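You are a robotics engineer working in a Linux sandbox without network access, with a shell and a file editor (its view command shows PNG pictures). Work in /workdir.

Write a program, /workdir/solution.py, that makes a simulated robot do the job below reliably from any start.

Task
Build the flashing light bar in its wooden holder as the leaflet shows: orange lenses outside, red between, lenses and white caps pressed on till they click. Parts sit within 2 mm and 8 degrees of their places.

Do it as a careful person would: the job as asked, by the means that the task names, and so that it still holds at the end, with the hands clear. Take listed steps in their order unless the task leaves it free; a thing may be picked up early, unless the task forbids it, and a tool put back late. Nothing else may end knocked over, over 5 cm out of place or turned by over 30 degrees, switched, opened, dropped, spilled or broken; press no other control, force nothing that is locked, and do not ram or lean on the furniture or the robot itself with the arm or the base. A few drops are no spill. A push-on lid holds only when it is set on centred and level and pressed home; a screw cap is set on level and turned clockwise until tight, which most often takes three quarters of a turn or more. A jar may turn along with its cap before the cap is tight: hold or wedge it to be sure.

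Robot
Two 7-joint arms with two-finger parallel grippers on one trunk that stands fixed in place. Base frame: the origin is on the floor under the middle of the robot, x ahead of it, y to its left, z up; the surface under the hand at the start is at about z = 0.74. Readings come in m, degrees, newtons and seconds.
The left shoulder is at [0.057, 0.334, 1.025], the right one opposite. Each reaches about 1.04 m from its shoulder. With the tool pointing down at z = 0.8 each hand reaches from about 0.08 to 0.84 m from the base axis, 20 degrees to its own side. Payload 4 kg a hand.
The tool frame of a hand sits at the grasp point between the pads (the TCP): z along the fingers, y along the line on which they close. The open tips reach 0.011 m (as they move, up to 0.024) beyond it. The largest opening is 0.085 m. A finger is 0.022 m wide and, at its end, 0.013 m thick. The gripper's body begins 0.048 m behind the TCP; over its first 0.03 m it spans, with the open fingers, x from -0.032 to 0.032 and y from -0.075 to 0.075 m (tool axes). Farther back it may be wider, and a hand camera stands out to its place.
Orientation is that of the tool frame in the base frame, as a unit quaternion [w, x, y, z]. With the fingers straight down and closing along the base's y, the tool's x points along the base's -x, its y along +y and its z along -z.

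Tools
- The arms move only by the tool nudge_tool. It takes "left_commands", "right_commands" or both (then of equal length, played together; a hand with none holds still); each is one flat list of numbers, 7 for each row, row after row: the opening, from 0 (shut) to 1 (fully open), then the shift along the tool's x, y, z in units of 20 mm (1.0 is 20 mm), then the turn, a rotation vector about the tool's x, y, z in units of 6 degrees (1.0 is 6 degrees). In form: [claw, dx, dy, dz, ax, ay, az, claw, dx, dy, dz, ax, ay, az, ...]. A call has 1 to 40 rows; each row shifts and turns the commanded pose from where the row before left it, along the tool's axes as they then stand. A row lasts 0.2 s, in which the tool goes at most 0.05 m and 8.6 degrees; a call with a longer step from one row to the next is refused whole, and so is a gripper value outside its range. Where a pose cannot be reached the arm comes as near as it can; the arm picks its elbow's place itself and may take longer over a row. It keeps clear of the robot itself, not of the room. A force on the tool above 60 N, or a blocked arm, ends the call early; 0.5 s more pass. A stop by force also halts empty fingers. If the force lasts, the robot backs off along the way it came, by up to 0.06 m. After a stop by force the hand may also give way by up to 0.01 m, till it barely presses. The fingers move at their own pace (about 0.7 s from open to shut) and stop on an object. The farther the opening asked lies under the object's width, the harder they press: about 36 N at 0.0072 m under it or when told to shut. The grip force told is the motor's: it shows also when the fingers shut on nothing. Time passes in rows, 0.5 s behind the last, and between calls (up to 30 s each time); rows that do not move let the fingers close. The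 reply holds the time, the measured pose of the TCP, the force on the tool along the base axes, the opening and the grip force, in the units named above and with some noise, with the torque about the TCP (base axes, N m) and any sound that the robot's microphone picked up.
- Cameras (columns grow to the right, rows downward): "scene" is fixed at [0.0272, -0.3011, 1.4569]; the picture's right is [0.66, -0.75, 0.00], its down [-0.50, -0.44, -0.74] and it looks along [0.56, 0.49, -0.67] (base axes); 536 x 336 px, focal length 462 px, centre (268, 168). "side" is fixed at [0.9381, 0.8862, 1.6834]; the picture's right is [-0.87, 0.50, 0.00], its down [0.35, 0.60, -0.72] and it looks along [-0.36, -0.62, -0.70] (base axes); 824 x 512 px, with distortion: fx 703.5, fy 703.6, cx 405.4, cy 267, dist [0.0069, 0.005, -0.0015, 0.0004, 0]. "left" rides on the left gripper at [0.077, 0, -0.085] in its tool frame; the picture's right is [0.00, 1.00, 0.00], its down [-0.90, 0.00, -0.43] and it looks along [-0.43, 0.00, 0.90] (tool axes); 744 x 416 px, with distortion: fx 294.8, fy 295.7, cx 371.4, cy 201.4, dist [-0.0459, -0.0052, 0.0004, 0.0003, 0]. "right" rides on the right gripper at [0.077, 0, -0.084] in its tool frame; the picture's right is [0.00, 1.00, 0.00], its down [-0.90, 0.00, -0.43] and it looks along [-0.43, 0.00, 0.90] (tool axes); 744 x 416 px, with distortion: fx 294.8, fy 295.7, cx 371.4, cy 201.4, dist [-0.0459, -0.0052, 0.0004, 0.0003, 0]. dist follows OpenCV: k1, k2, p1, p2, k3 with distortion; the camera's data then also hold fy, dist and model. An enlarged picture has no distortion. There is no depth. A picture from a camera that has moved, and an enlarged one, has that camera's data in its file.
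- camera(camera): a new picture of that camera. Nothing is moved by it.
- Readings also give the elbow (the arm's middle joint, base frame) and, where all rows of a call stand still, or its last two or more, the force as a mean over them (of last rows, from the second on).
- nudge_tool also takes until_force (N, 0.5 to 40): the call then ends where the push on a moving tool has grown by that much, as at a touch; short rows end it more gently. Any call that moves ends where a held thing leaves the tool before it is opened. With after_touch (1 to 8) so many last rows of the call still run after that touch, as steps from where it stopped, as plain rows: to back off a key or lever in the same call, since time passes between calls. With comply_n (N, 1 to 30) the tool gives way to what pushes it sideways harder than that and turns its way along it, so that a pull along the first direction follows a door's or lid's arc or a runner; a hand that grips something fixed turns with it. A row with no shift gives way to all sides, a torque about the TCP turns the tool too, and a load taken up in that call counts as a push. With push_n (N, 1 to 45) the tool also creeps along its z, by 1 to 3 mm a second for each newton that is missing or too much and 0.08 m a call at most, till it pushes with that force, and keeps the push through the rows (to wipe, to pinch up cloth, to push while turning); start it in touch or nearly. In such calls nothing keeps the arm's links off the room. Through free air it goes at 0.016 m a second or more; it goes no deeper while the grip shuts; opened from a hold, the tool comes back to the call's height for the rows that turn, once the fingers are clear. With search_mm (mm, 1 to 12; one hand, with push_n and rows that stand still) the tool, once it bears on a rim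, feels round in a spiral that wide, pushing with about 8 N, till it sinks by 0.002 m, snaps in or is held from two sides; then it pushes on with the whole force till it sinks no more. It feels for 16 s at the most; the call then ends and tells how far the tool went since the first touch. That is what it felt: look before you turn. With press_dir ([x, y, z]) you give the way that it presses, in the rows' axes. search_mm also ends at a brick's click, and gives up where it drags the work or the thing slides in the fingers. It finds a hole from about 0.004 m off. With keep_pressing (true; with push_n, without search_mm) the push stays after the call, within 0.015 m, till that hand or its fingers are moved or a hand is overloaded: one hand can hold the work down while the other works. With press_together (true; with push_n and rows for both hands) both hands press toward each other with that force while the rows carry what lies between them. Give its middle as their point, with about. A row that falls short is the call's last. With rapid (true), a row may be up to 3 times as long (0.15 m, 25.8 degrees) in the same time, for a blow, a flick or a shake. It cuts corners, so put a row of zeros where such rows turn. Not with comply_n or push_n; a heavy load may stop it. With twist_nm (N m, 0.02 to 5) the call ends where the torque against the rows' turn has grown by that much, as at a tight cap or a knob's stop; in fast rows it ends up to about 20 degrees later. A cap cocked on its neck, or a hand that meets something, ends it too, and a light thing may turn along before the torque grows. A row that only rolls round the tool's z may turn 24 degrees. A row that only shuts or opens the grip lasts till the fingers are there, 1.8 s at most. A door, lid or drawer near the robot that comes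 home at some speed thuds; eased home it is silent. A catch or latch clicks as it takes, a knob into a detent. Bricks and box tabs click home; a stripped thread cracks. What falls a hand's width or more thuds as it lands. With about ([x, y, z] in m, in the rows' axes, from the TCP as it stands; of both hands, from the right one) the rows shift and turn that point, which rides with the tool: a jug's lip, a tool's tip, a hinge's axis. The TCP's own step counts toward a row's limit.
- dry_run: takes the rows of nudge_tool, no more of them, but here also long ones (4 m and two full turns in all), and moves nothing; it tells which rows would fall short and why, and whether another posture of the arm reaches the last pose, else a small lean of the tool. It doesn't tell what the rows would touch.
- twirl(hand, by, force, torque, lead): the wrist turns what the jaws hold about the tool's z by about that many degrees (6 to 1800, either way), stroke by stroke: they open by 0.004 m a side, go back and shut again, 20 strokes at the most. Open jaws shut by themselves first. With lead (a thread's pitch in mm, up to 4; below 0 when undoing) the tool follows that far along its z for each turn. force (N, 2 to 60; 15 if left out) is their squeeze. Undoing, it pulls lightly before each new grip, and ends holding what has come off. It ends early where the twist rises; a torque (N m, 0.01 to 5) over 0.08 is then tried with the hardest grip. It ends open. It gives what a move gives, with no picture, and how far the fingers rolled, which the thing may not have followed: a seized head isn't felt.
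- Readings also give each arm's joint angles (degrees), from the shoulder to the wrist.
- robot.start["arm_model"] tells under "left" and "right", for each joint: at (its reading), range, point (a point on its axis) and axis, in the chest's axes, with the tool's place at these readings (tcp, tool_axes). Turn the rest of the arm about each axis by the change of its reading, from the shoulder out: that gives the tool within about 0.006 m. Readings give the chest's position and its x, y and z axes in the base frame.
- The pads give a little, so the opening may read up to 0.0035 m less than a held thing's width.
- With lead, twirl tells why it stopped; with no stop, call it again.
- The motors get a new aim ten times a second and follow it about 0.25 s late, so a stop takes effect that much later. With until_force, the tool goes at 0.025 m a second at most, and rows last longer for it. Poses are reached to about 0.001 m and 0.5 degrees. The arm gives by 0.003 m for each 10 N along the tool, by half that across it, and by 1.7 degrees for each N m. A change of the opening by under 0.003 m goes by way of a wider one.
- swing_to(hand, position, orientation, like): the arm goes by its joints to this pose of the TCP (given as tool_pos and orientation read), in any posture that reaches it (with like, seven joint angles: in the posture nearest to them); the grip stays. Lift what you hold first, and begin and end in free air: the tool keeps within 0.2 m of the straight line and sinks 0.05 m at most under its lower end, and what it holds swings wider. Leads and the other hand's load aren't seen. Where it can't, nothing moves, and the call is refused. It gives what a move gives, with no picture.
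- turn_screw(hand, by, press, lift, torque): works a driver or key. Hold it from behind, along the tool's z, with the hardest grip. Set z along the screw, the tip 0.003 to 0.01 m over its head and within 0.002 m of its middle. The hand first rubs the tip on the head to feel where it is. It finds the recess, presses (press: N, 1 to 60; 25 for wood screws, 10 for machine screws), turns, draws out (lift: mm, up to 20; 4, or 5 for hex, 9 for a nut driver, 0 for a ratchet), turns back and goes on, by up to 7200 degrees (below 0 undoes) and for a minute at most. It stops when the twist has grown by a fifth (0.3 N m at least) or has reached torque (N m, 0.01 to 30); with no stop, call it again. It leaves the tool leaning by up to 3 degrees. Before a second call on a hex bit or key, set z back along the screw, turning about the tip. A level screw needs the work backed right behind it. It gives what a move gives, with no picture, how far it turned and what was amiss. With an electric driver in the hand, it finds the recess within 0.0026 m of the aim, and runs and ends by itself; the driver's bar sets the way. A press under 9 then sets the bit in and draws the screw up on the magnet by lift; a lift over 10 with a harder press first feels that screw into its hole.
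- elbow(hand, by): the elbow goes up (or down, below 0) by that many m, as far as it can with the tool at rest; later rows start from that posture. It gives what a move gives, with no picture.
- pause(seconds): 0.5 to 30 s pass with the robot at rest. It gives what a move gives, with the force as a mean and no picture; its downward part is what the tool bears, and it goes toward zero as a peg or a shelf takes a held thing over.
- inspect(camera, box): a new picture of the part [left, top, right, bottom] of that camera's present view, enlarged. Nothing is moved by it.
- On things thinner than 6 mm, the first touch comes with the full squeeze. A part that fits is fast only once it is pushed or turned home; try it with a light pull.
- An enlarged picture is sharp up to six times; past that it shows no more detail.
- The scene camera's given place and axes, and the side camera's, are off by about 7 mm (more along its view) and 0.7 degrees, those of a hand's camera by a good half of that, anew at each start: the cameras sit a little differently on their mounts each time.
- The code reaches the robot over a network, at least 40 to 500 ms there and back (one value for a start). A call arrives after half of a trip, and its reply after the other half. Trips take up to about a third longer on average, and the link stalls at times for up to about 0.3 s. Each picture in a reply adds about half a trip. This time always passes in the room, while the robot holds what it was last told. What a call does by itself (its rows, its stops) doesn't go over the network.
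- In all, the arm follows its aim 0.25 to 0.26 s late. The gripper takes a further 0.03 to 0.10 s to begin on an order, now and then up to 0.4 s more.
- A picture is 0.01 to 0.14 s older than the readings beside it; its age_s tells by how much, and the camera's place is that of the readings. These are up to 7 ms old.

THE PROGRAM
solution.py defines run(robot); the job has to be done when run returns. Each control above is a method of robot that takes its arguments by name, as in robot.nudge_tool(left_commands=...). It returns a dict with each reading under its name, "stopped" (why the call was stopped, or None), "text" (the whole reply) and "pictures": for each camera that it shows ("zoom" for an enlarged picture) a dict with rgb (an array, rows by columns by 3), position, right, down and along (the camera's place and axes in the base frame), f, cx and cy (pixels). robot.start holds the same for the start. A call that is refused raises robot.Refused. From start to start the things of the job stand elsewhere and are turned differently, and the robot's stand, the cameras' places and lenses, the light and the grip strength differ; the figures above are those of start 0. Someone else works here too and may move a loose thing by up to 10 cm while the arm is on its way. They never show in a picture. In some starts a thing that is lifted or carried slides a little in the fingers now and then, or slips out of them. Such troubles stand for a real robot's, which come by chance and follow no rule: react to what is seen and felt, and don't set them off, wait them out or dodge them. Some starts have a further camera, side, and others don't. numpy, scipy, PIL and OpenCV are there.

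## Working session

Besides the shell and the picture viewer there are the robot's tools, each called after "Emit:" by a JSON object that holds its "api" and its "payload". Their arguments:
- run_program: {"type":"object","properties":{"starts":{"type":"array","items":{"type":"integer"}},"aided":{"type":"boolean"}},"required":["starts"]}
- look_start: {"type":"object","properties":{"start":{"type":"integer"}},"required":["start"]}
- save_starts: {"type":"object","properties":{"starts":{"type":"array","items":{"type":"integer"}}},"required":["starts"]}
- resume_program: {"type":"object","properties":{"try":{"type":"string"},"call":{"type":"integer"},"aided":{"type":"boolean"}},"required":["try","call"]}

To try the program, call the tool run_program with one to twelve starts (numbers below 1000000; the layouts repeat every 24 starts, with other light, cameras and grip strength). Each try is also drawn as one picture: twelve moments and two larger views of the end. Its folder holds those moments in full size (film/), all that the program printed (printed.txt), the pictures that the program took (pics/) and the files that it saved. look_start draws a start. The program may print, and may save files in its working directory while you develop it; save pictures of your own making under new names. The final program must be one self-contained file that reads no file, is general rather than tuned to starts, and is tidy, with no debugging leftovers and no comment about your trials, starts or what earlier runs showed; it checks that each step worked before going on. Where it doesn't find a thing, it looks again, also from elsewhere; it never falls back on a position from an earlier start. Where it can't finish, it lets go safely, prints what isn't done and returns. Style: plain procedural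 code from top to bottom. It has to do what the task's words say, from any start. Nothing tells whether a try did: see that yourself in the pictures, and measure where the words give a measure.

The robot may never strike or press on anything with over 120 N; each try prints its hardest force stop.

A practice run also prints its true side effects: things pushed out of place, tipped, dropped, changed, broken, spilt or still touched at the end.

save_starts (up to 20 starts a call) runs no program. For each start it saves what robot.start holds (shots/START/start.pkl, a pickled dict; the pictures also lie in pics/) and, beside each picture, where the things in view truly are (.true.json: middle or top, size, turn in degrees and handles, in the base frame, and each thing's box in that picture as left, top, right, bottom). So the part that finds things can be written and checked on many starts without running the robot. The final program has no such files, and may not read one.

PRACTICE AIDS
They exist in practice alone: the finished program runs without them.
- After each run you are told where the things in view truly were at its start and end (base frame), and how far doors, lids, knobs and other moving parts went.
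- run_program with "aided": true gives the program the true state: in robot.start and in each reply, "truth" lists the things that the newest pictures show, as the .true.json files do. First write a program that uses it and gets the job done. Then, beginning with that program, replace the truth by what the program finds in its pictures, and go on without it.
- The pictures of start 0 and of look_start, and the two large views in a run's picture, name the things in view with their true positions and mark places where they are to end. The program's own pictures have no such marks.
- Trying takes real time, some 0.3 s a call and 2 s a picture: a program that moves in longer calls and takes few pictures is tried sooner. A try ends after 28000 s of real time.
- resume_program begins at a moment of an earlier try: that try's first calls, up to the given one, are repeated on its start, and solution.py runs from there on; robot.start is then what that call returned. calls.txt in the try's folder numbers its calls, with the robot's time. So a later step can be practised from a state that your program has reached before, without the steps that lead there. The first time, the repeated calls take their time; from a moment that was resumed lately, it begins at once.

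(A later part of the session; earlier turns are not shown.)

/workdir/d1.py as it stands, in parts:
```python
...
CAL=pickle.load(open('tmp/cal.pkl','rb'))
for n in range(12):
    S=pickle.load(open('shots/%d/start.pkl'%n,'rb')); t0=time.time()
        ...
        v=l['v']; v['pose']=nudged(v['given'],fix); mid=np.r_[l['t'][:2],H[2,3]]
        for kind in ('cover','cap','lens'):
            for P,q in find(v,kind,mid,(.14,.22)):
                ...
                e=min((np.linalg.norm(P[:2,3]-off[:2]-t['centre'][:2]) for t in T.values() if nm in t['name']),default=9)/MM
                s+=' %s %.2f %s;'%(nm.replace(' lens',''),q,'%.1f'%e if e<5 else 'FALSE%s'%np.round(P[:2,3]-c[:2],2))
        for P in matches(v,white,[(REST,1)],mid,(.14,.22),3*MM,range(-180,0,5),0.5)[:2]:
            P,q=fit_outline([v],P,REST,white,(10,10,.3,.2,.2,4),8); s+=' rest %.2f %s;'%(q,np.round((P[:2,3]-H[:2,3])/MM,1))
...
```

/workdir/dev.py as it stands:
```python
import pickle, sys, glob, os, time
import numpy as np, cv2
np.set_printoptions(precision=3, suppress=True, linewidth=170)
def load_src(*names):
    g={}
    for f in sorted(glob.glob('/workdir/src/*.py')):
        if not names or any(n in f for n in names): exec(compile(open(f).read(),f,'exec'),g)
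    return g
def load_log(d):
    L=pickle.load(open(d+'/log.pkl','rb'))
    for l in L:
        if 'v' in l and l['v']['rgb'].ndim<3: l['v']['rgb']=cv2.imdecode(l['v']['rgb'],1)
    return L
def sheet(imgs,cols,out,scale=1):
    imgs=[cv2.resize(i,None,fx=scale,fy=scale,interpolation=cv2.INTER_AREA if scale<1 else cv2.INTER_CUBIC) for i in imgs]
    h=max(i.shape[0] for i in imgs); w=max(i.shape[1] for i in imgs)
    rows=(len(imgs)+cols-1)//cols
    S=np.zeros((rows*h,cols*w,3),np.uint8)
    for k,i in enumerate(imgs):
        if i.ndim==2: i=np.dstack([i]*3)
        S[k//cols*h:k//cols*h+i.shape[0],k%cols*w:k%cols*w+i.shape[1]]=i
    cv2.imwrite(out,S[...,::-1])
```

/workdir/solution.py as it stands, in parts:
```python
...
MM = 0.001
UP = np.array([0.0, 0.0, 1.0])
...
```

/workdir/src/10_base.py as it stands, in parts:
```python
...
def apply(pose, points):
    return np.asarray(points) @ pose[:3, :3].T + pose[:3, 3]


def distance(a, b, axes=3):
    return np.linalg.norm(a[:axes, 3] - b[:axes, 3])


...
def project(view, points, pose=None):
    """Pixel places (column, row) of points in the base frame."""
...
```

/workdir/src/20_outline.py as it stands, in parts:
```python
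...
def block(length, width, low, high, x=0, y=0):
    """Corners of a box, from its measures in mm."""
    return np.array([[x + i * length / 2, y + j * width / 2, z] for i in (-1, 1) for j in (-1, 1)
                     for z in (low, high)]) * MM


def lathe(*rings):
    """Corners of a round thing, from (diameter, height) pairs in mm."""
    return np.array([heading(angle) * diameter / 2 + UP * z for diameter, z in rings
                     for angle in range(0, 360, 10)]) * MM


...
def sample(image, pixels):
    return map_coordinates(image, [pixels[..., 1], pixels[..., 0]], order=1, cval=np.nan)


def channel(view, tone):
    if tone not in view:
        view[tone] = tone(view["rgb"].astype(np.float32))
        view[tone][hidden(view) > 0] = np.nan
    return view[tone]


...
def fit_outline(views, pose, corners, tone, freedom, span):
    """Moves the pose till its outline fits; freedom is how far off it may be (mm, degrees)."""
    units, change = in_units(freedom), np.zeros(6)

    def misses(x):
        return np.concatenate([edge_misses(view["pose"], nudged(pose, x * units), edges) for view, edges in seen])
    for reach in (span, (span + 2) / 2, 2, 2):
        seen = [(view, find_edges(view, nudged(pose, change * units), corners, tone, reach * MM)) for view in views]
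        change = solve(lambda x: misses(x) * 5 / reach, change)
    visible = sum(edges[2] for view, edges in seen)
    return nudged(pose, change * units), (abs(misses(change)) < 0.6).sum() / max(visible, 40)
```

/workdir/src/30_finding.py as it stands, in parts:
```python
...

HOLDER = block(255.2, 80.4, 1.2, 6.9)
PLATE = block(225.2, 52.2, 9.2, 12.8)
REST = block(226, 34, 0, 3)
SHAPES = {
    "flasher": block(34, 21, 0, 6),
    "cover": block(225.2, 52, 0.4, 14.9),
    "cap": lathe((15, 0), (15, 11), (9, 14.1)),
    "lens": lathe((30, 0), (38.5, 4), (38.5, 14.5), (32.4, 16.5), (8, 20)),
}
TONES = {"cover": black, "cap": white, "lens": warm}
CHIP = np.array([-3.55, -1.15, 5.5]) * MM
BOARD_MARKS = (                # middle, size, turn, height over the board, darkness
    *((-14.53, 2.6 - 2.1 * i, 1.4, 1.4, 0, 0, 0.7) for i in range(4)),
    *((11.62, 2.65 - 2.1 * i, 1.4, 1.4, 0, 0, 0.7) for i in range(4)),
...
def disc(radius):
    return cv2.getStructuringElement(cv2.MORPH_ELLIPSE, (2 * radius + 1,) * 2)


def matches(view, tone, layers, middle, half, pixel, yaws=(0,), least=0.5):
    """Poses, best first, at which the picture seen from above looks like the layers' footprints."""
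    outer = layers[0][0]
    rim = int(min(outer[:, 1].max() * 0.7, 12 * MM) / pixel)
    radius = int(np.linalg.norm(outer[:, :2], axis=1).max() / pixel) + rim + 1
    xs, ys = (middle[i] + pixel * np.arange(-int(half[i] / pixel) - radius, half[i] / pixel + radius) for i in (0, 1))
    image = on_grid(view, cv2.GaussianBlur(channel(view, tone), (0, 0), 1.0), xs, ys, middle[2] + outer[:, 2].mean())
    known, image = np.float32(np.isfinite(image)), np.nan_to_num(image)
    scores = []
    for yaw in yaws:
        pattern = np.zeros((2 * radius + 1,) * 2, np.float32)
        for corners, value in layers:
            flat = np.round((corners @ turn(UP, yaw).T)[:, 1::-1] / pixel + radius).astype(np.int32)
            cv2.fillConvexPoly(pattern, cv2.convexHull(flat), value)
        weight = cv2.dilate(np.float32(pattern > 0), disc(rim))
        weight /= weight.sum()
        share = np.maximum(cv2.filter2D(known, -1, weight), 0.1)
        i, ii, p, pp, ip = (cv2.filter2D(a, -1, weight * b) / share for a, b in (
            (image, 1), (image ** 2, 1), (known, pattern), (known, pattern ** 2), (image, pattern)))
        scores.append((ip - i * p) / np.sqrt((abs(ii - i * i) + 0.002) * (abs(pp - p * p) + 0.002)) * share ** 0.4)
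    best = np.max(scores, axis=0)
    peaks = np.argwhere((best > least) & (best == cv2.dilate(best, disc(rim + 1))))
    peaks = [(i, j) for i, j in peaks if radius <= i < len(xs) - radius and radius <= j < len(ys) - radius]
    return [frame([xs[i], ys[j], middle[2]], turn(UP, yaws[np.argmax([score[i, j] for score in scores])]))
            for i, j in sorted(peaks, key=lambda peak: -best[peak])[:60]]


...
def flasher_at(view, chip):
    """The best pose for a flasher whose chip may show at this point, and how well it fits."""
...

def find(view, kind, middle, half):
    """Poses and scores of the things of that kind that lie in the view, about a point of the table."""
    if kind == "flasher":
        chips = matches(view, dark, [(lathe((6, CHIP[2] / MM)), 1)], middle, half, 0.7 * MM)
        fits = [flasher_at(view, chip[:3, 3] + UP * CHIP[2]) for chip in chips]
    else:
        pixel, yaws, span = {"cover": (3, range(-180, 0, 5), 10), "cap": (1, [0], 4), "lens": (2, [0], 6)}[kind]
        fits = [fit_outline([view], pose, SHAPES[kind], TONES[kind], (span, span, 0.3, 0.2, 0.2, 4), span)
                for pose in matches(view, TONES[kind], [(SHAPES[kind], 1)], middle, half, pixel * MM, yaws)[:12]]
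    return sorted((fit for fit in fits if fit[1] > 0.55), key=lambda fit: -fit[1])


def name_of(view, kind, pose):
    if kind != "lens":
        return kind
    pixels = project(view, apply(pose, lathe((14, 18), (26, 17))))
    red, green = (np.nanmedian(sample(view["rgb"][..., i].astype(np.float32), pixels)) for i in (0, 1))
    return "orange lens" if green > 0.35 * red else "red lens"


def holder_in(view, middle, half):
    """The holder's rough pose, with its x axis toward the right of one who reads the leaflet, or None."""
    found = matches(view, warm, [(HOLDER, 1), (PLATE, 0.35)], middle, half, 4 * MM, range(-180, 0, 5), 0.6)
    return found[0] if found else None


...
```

View /workdir/tmp/a.png

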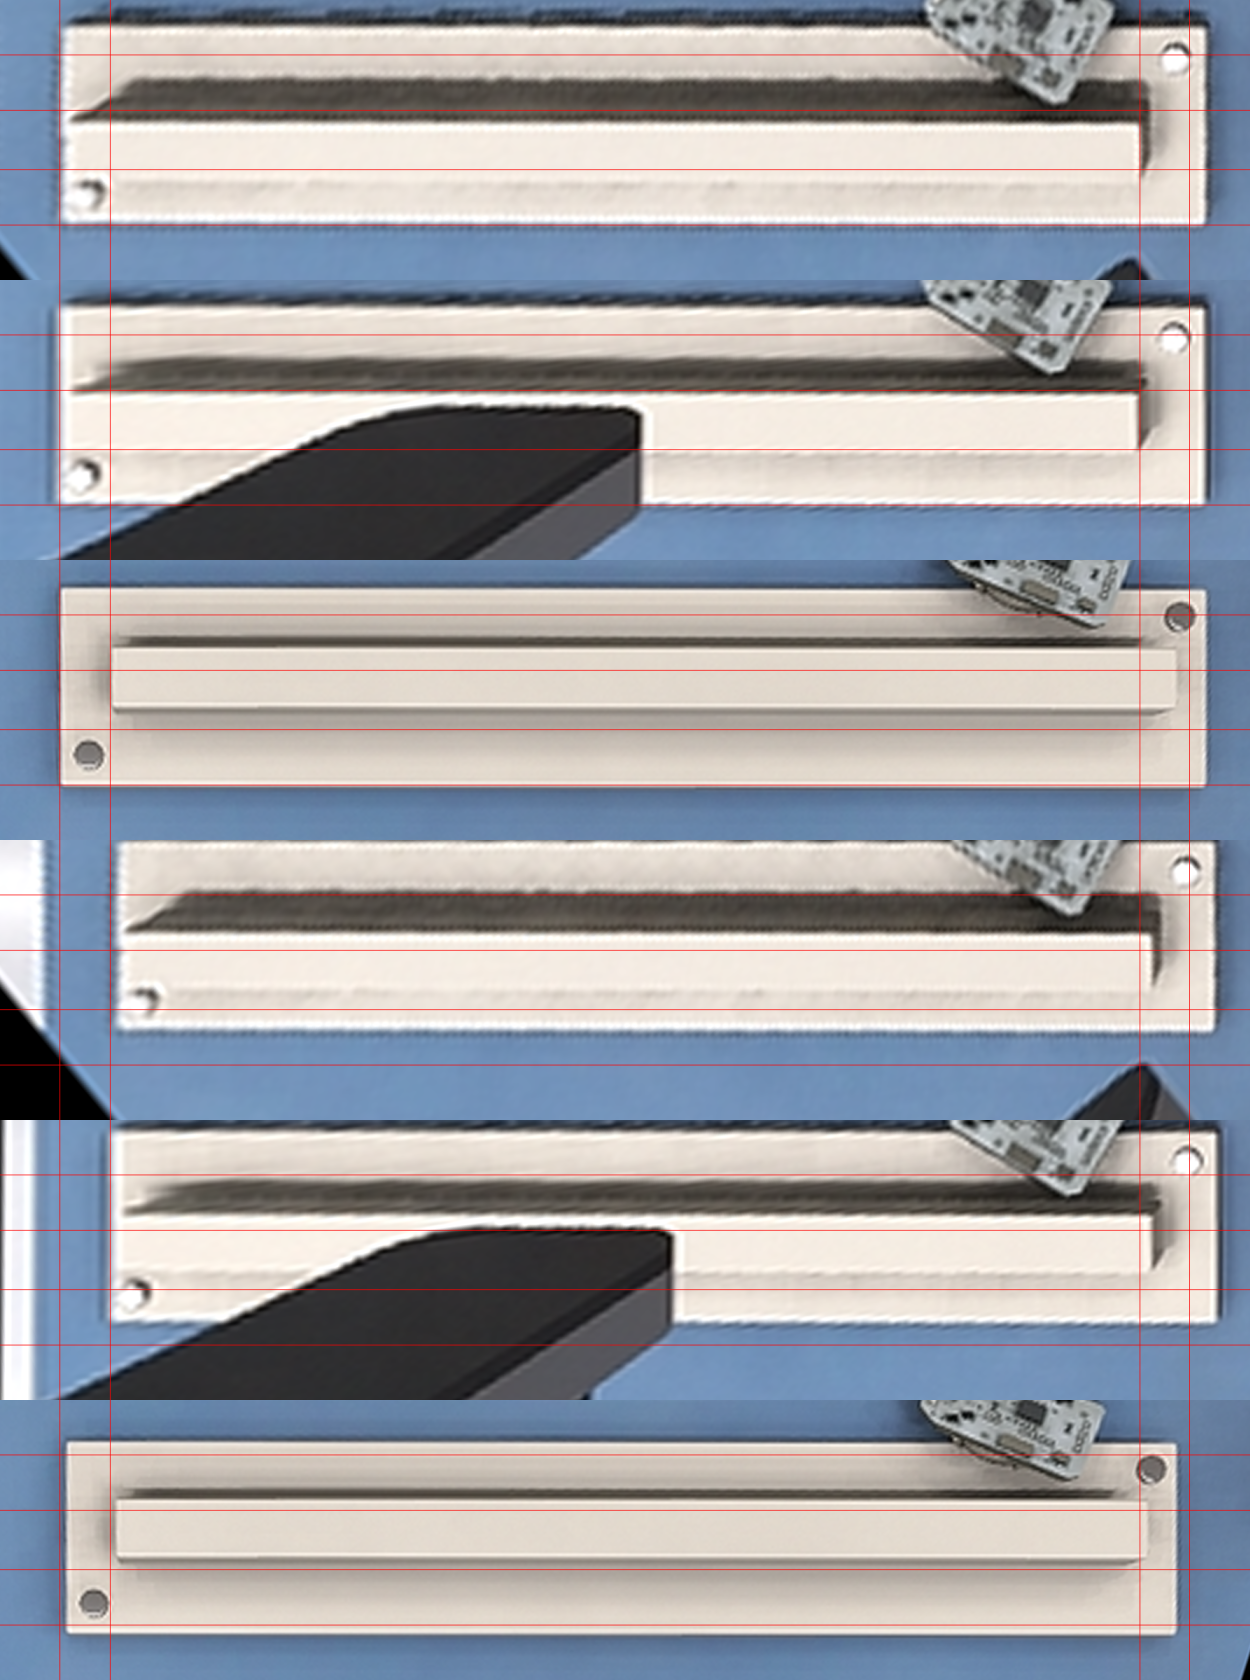

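```bash
cd /workdir && python3 - <<'EOF'
s=open('/workdir/src/30_finding.py').read()
s=s.replace('REST = block(226, 34, 0, 3)','REST = block(230, 40, 0, 3)')
s=s.replace('TONES = {"cover": black, "cap": white, "lens": warm}','''LOOKS = {                      # the tone that it has most of, at least how much, and the grid of the search in mm
    "cover": (black, -3.05, 4), "cap": (white, 2.75, 1), "lens": (warm, 0.55, 2), "rest": (white, 2.85, 4),
}''')
s=s.replace('''SHAPES = {
    "flasher"''','''SHAPES = {
    "rest": block(230, 40, 0, 3),
    "flasher"''').replace('REST = block(230, 40, 0, 3)\n','')
a=s.index('def find(view'); b=s.index('def name_of')
s=s[:a]+'''def find(view, kind, middle, half):
    """Poses and scores of the things of that kind that lie in the view, about a point of the table."""
    if kind == "flasher":
        chips = matches(view, dark, [(lathe((6, CHIP[2] / MM)), 1)], middle, half, 0.7 * MM)
        fits = [flasher_at(view, chip[:3, 3] + UP * CHIP[2]) for chip in chips]
        return sorted((fit for fit in fits if fit[1] > 0.55), key=lambda fit: -fit[1])
    tone, least, pixel = LOOKS[kind]
    corners, fits, span = SHAPES[kind], [], 2 + 2 * pixel
    layers = [(corners, 1)] + [(lathe((31, 0)) + [x * MM, 0, 0], 0) for x in POCKETS if kind == "cover"]
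    for pose in matches(view, tone, layers, middle, half, pixel * MM, [0] if kind in ROUND else range(-180, 0, 6)):
        inside = sample(channel(view, tone), project(view, apply(pose, corners * [0.8, 0.8, 0] + corners.max(0) * UP * 0.8)))
        if (inside > least).mean() >= 0.5 and all(distance(pose, other) > 12 * MM for other, _ in fits):
            fit = fit_outline([view], pose, corners, tone, (span, span, 0.3, 0.2, 0.2, 4), span)
            fits += [fit] * (fit[1] > 0.7)
    return sorted(fits, key=lambda fit: -fit[1])


'''+s[b:]
s=s.replace('''        weight = cv2.dilate(np.float32(pattern > 0), disc(rim))''','''        weight = cv2.dilate(np.float32(pattern > 0), disc(rim + 1))''')
s=s.replace('''HOLDER = block(255.2''','''POCKETS = (-72, -24, 24, 72)   # along the bar, in mm like all measures of the things
POSTS = (-104, 104)
ROUND = ("cap", "lens")
HOLDER = block(255.2''')
s=s.replace('middle, half, 4 * MM, range(-180, 0, 5), 0.6)','middle, half, 6 * MM, range(-180, 0, 6), 0.6)')
s=s.replace('fits += [fit] * (fit[1] > 0.7)','''if fit[1] > 0.7:
                fits.append(fit)''')
open('/workdir/src/30_finding.py','w').write(s)
s=open('/workdir/src/20_outline.py').read().replace('max(visible, 40)','max(visible, 90)')
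open('/workdir/src/20_outline.py','w').write(s)
s=open('d1.py').read()
s=s.replace("for kind in ('cover','cap','lens')","for kind in ('cover','cap','lens','rest')")
a=s.index("        for P in matches(v,white"); b=s.index("        s+=' |'")
s=s[:a]+s[b:]
s=s.replace("range(12)","range(4)").replace("c[:2],2)","c[:2],3)")
open('d1.py','w').write(s)
EOF
timeout 560 python3 d1.py
```

```text
0 {'scene': ([0.564, 0.054], -90), 'right': ([0.576, 0.06], -90), 'left': ([0.582, 0.048], -90), 'side': ([0.582, 0.042], -90)} 7.8
1 {'scene': ([0.678, -0.036], -90), 'right': ([0.672, -0.042], -90), 'left': ([0.678, -0.048], -90), 'side': ([0.678, -0.042], -90)} 7.7
2 {'scene': ([0.63, 0.102], -90), 'right': ([0.624, 0.108], -90), 'left': ([0.624, 0.102], -90), 'side': ([0.624, 0.108], -90)} 7.7
3 {'scene': ([0.606, 0.054], -90), 'right': ([0.624, 0.054], -90), 'left': ([0.624, 0.048], -90), 'side': ([0.624, 0.054], -90)} 7.8
start1 21.6s  cover 1.00 0.2; red 0.94 1.0; | orange 0.97 0.9; orange 0.89 0.4; red 0.88 0.3; | rest 0.99 FALSE[-0.11   0.116]; rest 0.80 FALSE[-0.11  0.15]; | cap 1.00 0.8; cap 1.00 0.7; |
start10 22.4s  cover 0.85 0.2; red 0.85 0.4; | orange 0.93 1.3; orange 0.93 0.4; red 0.91 1.0; red 0.76 0.7; | cap 0.97 1.1; rest 1.00 FALSE[-0.11   0.113]; rest 0.80 FALSE[-0.11   0.148]; | cap 1.00 0.9; |
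start2 21.3s  cover 1.00 0.4; red 0.93 0.9; | orange 0.92 0.8; red 0.82 1.0; orange 0.77 1.0; | cap 1.00 0.5; cap 1.00 0.5; rest 0.97 FALSE[-0.108  0.115]; rest 0.77 FALSE[-0.108  0.149]; | cap 1.00 0.2; |
start4 22.2s  cover 1.00 0.6; red 0.73 0.5; | red 0.96 0.5; orange 0.89 0.1; red 0.88 0.1; orange 0.88 0.5; | cap 0.94 0.7; rest 0.94 FALSE[-0.111  0.115]; rest 0.79 FALSE[-0.111  0.149]; | cap 1.00 0.5; |
start5 22.1s  cover 0.78 0.6; red 0.76 0.9; | orange 0.92 0.4; red 0.81 0.2; orange 0.80 0.4; | cap 1.00 0.3; rest 0.91 FALSE[-0.109  0.115]; rest 0.78 FALSE[-0.109  0.149]; | cap 1.00 0.5; cap 0.98 0.5; |
start6 21.6s  cover 1.00 1.4; red 0.97 0.3; | orange 1.00 1.0; orange 0.90 1.5; red 0.88 1.3; | cap 1.00 0.7; rest 1.00 FALSE[-0.112  0.115]; rest 0.82 FALSE[-0.112  0.149]; | cover 0.78 1.5; cap 1.00 0.7; |
start7 22.4s  cover 1.00 0.6; cover 0.72 FALSE[0.104 0.025]; | cap 0.76 FALSE[ 0.013 -0.106]; orange 0.98 0.8; orange 0.97 0.4; red 0.96 1.3; red 0.82 0.4; | rest 1.00 FALSE[-0.111  0.116]; rest 0.80 FALSE[-0.111  0.15 ]; | cap 1.00 0.9; cap 1.00 1.0; |
start8 21.2s  cover 1.00 0.7; red 0.93 0.7; | orange 0.99 0.6; orange 0.93 0.9; red 0.90 0.2; | cap 0.96 0.1; rest 0.97 FALSE[-0.109  0.117]; rest 0.77 FALSE[-0.109  0.151]; | cap 1.00 0.4; |
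start9 21.4s  cover 1.00 2.0; red 0.96 1.5; | orange 0.97 0.6; red 0.89 0.7; orange 0.84 0.6; | cap 1.00 0.5; cap 1.00 0.4; rest 0.96 FALSE[-0.111  0.116]; rest 0.78 FALSE[-0.11  0.15]; | cover 1.00 0.4; cover 0.72 FALSE[ 0.13  -0.004]; cap 0.73 0.6; |
```

```bash
cd /workdir && ls && wc -l src/*.py && cat src/10_base.py
```

```text
ba0.py
ba1.py
c1.py
c2.py
c3.py
collect.py
d1.py
dev.py
devlib.py
e1.py
e2.py
e3.py
e4.py
e5.py
e6.py
e7.py
f1.py
f2.py
f3.py
f4.py
f5.py
f6.py
m1.py
m2.py
mont.py
p1.py
p2.py
pics
runs
shots
solution.py
src
start0
tmp
tr.py
  296 src/10_base.py
  144 src/20_outline.py
  187 src/30_finding.py
  627 total
"""Builds the flashing light bar: flasher boards, front cover, post caps, lenses.

Each hand first calibrates its camera on the wooden holder. Every part is then looked at from just
above, gripped, looked at again in the fingers, and set in by touch. A part that lies askew, too far
away or too close to something is first set down on free mat and gripped anew.
"""
import functools

import cv2
import numpy as np
from scipy.ndimage import gaussian_filter1d, map_coordinates
from scipy.spatial.transform import Rotation
from scipy.special import ndtr

MM = 0.001
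UP = np.array([0.0, 0.0, 1.0])
TABLE = 0.74
CARRY = TABLE + 0.085          # TCP height at which the fingers and their load clear the work
SIDE = {"left": 1, "right": -1}
FULL_OPENING = 85 * MM
REACH = 0.72                   # shoulder to wrist, with the elbow still a little bent
YAW_RANGE = (-20, 280)         # of the left hand; the right one's is its mirror image
TOUCH = 4                      # N

arms = {}                      # what is known of each arm: aim, camera mount, its view of the holder
now = {}                       # the newest readings
work = {}                      # the holder, the rest beside it, and where other things stand
parts = []                     # the parts that have been seen


class Trouble(Exception):
    """A step did not work as planned."""


# ---------------------------------------------------------------- frames

def rotation(vector):
    return cv2.Rodrigues(np.array(vector, float))[0]


def turn(axis, degrees):
    return rotation(np.radians(degrees) * np.asarray(axis))


def heading(degrees):
    return np.array([np.cos(np.radians(degrees)), np.sin(np.radians(degrees)), 0.0])


def bearing(vector):
    return np.degrees(np.arctan2(vector[1], vector[0]))


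def wrap(degrees):
    return (degrees + 180) % 360 - 180


def frame(position, axes=np.eye(3)):
    pose = np.eye(4)
    pose[:3, :3], pose[:3, 3] = axes, position
    return pose


def shifted(pose, shift):
    return frame(pose[:3, 3] + shift, pose[:3, :3])


def nudged(pose, change):
    """The pose moved by six numbers along and about its own axes (m, radians)."""
    return pose @ frame(change[:3], rotation(change[3:6]))


def change_between(start, end):
    change = np.linalg.inv(start) @ end
    return np.append(change[:3, 3], Rotation.from_matrix(change[:3, :3]).as_rotvec())


def apply(pose, points):
    return np.asarray(points) @ pose[:3, :3].T + pose[:3, 3]


def distance(a, b, axes=3):
    return np.linalg.norm(a[:axes, 3] - b[:axes, 3])


def angle_between(a, b):
    return np.degrees(np.linalg.norm(change_between(a, b)[3:]))


def tilt_of(pose):
    return np.degrees(np.arccos(np.clip(pose[2, 2], -1, 1)))


def fingers_down(yaw, lean=0):
    """Tool axes with the fingers down, or leaning toward the heading yaw, which the camera faces."""
    return turn(UP, yaw) @ turn([0, 1, 0], 180 - lean)


# ---------------------------------------------------------------- the arms

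def note(reply):
    now.update(reply)
    now["clicked"] = now.get("clicked") or "snap" in str(reply.get("heard"))
    return reply


def tool_pose(hand):
    w, x, y, z = now[hand + "_orientation"]
    return frame(now[hand + "_tool_pos"], Rotation.from_quat([x, y, z, w]).as_matrix())


def opening(hand):
    return now[hand + "_grip_width"]


def tip_reach(width):
    """How far the finger tips stand beyond the TCP at an opening."""
    return np.interp(width / MM, [0, 21, 34, 48, 64, 85], [24.2, 24.2, 23.2, 21.2, 17.8, 11]) * MM


def set_up_arms(robot):
    note(robot.start)
    chest = frame(now["chest position"], np.array(now["chest axes"]).T)
    for hand in SIDE:
        model = robot.start["arm_model"][hand]
        picture = robot.start["pictures"][hand]
        arms[hand] = {
            "shoulder": apply(chest, model["point"][1]),
            "length": np.linalg.norm(np.subtract(model["tcp"], model["point"][5])),
            "aim": tool_pose(hand), "doubt": 1.0, "width": FULL_OPENING, "load": None,
            "lens": picture, "fix": np.zeros(6),
            "mount": np.linalg.inv(tool_pose(hand)) @ make_view(picture)["pose"],
        }


def stretch(hand, position, axes):
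    wrist = position - axes[:3, 2] * arms[hand]["length"]
    return np.linalg.norm(wrist - arms[hand]["shoulder"], axis=-1)


def wrist_yaw(hand, axes):
    """The tool's yaw, counted along the way that this wrist can turn."""
    level = np.cross(axes[:3, 1], UP) if abs(axes[2, 1]) < abs(axes[2, 0]) else -axes[:3, 0]
    low = sum(YAW_RANGE) / 2 - 180
    return SIDE[hand] * ((SIDE[hand] * bearing(level) - low) % 360 + low)


def can_reach(hand, position, axes):
    """Whether the hand can work at that position (or those), and hover over it."""
    turnable = YAW_RANGE[0] <= SIDE[hand] * wrist_yaw(hand, axes) <= YAW_RANGE[1]
    return turnable & (np.maximum(stretch(hand, position, axes), stretch(hand, position + UP * 0.06, axes)) < REACH)


def path(hand, start, goal, step):
    """Poses from start to goal; the wrist turns the way that it can."""
    yaws = wrist_yaw(hand, start), wrist_yaw(hand, goal)
    leans = [Rotation.from_matrix(pose[:3, :3] @ fingers_down(yaw).T).as_rotvec()
             for pose, yaw in zip((start, goal), yaws)]
    swing = abs(yaws[1] - yaws[0]) + np.degrees(np.linalg.norm(leans[1] - leans[0]))
    count = int(max(distance(start, goal) / step, swing / 8.2)) + 1
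    return [frame(start[:3, 3] + (goal[:3, 3] - start[:3, 3]) * t,
                  rotation(leans[0] + (leans[1] - leans[0]) * t) @ fingers_down(yaws[0] + (yaws[1] - yaws[0]) * t))
            for t in np.arange(1, count + 1) / count]


def play(robot, hand, poses, **options):
    """Sends the poses as rows. Rows count from the arm's aim, which is followed through the noisy arrivals."""
    arm = arms[hand]
    for first in range(0, len(poses), 40):
        steps = [arm["aim"]] + poses[first:first + 40]
        rows = [[arm["width"] / FULL_OPENING, *change_between(a, b) / np.repeat([0.02, np.radians(6)], 3)]
                for a, b in zip(steps, steps[1:])]
        reply = note(robot.nudge_tool(**{hand + "_commands": np.ravel(rows).tolist()}, **options))
        aim, here = steps[-1], tool_pose(hand)
        if "push_n" in options or (reply["stopped"] and "until_force" in options):
            way = aim[:3, 2] if "push_n" in options else aim[:3, 3] - steps[0][:3, 3]
            aim = shifted(aim, way * (way @ (here - aim)[:3, 3]) / (way @ way + 1e-12))
            arm["doubt"] += 0.5
        elif not reply["stopped"]:
            trust = arm["doubt"] / (arm["doubt"] + 1)
            aim, arm["doubt"] = nudged(aim, trust * change_between(aim, here)), trust + 0.07
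        if "search_mm" in options or distance(here, aim) > 5 * MM or angle_between(here, aim) > 2:
            aim, arm["doubt"] = here, 1.0
        arm["aim"] = aim
        if reply["stopped"]:
            break
    return reply


def move(robot, hand, *goals, step=40 * MM, **options):
    poses = [arms[hand]["aim"]]
    for goal in goals:
        poses += path(hand, poses[-1], goal, step)
    return play(robot, hand, poses[1:], **options)


def feel_toward(robot, hand, goal):
    """Moves slowly to the goal, or till a touch; tells how far short of it the hand is."""
    move(robot, hand, goal, step=5 * MM, until_force=TOUCH)
    return distance(tool_pose(hand), goal)


def set_fingers(robot, hand, width):
    arms[hand]["width"] = float(np.clip(width, 0, FULL_OPENING))
    return play(robot, hand, [arms[hand]["aim"]])


def raised(pose):
    return shifted(pose, UP * max(CARRY - pose[2, 3], 0))


def check_load(hand):
    load = arms[hand]["load"]
    if load and opening(hand) < load["width"] - 3 * MM:
        arms[hand]["load"] = None
        work["lost at"] = tool_pose(hand)[:3, 3]
        raise Trouble(f"the {load['part']['name']} slipped out of the fingers")


def travel(robot, hand, goal):
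    """Goes up, across and down to the goal, with the other hand out of the way."""
    for other in SIDE:
        if other != hand:
            park(robot, other)
    arms[hand]["parked"] = False
    move(robot, hand, raised(arms[hand]["aim"]), raised(goal), goal, goal)
    check_load(hand)
    if distance(tool_pose(hand), goal) > 8 * MM or angle_between(tool_pose(hand), goal) > 3:
        raise Trouble(f"the {hand} arm fell short of a pose")


def park(robot, hand, swing=False):
    """Takes the hand to its own side; by a swing, into a posture that leaves the wrist free to turn."""
    arm = arms[hand]
    if arm.get("parked"):
        return
    goal = frame(arm["shoulder"] + [0.36, SIDE[hand] * 0.08, -0.02], fingers_down(SIDE[hand] * 60))
    x, y, z, w = Rotation.from_matrix(goal[:3, :3]).as_quat()
    if not swing:
        move(robot, hand, shifted(arm["aim"], UP * max(CARRY + 0.06 - arm["aim"][2, 3], 0)), goal)
    try:
        note(robot.swing_to(hand=hand, position=goal[:3, 3].tolist(), orientation=[w, x, y, z],
                            like=[-25, 15, -20, 105, 5, 60, 100]))
        arm["aim"], arm["doubt"] = tool_pose(hand), 1.0
    except robot.Refused:
        move(robot, hand, goal)
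    arm["parked"] = True


# ---------------------------------------------------------------- cameras

def make_view(picture, fix=np.zeros(6)):
    axes = np.stack([picture["right"], picture["down"], picture["along"]], axis=1)
    given = frame(picture["position"], Rotation.from_matrix(axes).as_matrix())
    return dict(picture, given=given, pose=nudged(given, fix))


def project(view, points, pose=None):
    """Pixel places (column, row) of points in the base frame."""
    pose = view["pose"] if pose is None else pose
    local = (np.asarray(points) - pose[:3, 3]) @ pose[:3, :3]
    depth = np.maximum(local[..., 2], 1e-3)
    x, y = local[..., 0] / depth, local[..., 1] / depth
    if "dist" in view:
        k1, k2, p1, p2, k3 = view["dist"]
        r2 = np.minimum(x * x + y * y, 3.0)
        k = 1 + r2 * (k1 + r2 * (k2 + r2 * k3))
        x, y = (x * k + 2 * p1 * x * y + p2 * (r2 + 2 * x * x),
                y * k + 2 * p2 * x * y + p1 * (r2 + 2 * y * y))
    return np.stack([view["f"] * x + view["cx"] - 0.5,
                     view.get("fy", view["f"]) * y + view["cy"] - 0.5], axis=-1)


def look(robot, hand, points=None, margin=10):
    """A picture of the hand's camera, enlarged on the points if any are given."""
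    arm = arms[hand]
    if points is None:
        picture = note(robot.camera(camera=hand))["pictures"][hand]
    else:
        pixels = project(arm["lens"], points, nudged(tool_pose(hand) @ arm["mount"], arm["fix"]))
        size = np.array(arm["lens"]["rgb"].shape[1::-1])
        span = size * np.clip(max((np.ptp(pixels, axis=0) + 2 * margin) / size), 1 / 6, 0.85)
        corner = np.clip((pixels.min(0) + pixels.max(0) - span) / 2, 0, size - span)
        box = [int(v) for v in (*corner, *(corner + span))]
        picture = note(robot.inspect(camera=hand, box=box))["pictures"]["zoom"]
    return dict(make_view(picture, arm["fix"]), tool=tool_pose(hand), opening=opening(hand))


def view_from(robot, hand, target, yaw, away, lean=0):
    """Takes the camera to where it sees the target from that far away, clear of the fingers."""
    across = heading(bearing(target - arms[hand]["shoulder"]) - 90)
    sight = arms[hand]["mount"][:3, 3] + away * np.array([-0.26, 0, 0.966])
    for degrees in range(lean, 60, 2):
        axes = turn(across, degrees) @ fingers_down(SIDE[hand] * yaw)
        if stretch(hand, target - axes @ sight, axes) < REACH:
            break
    travel(robot, hand, frame(target - axes @ sight, axes))
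```

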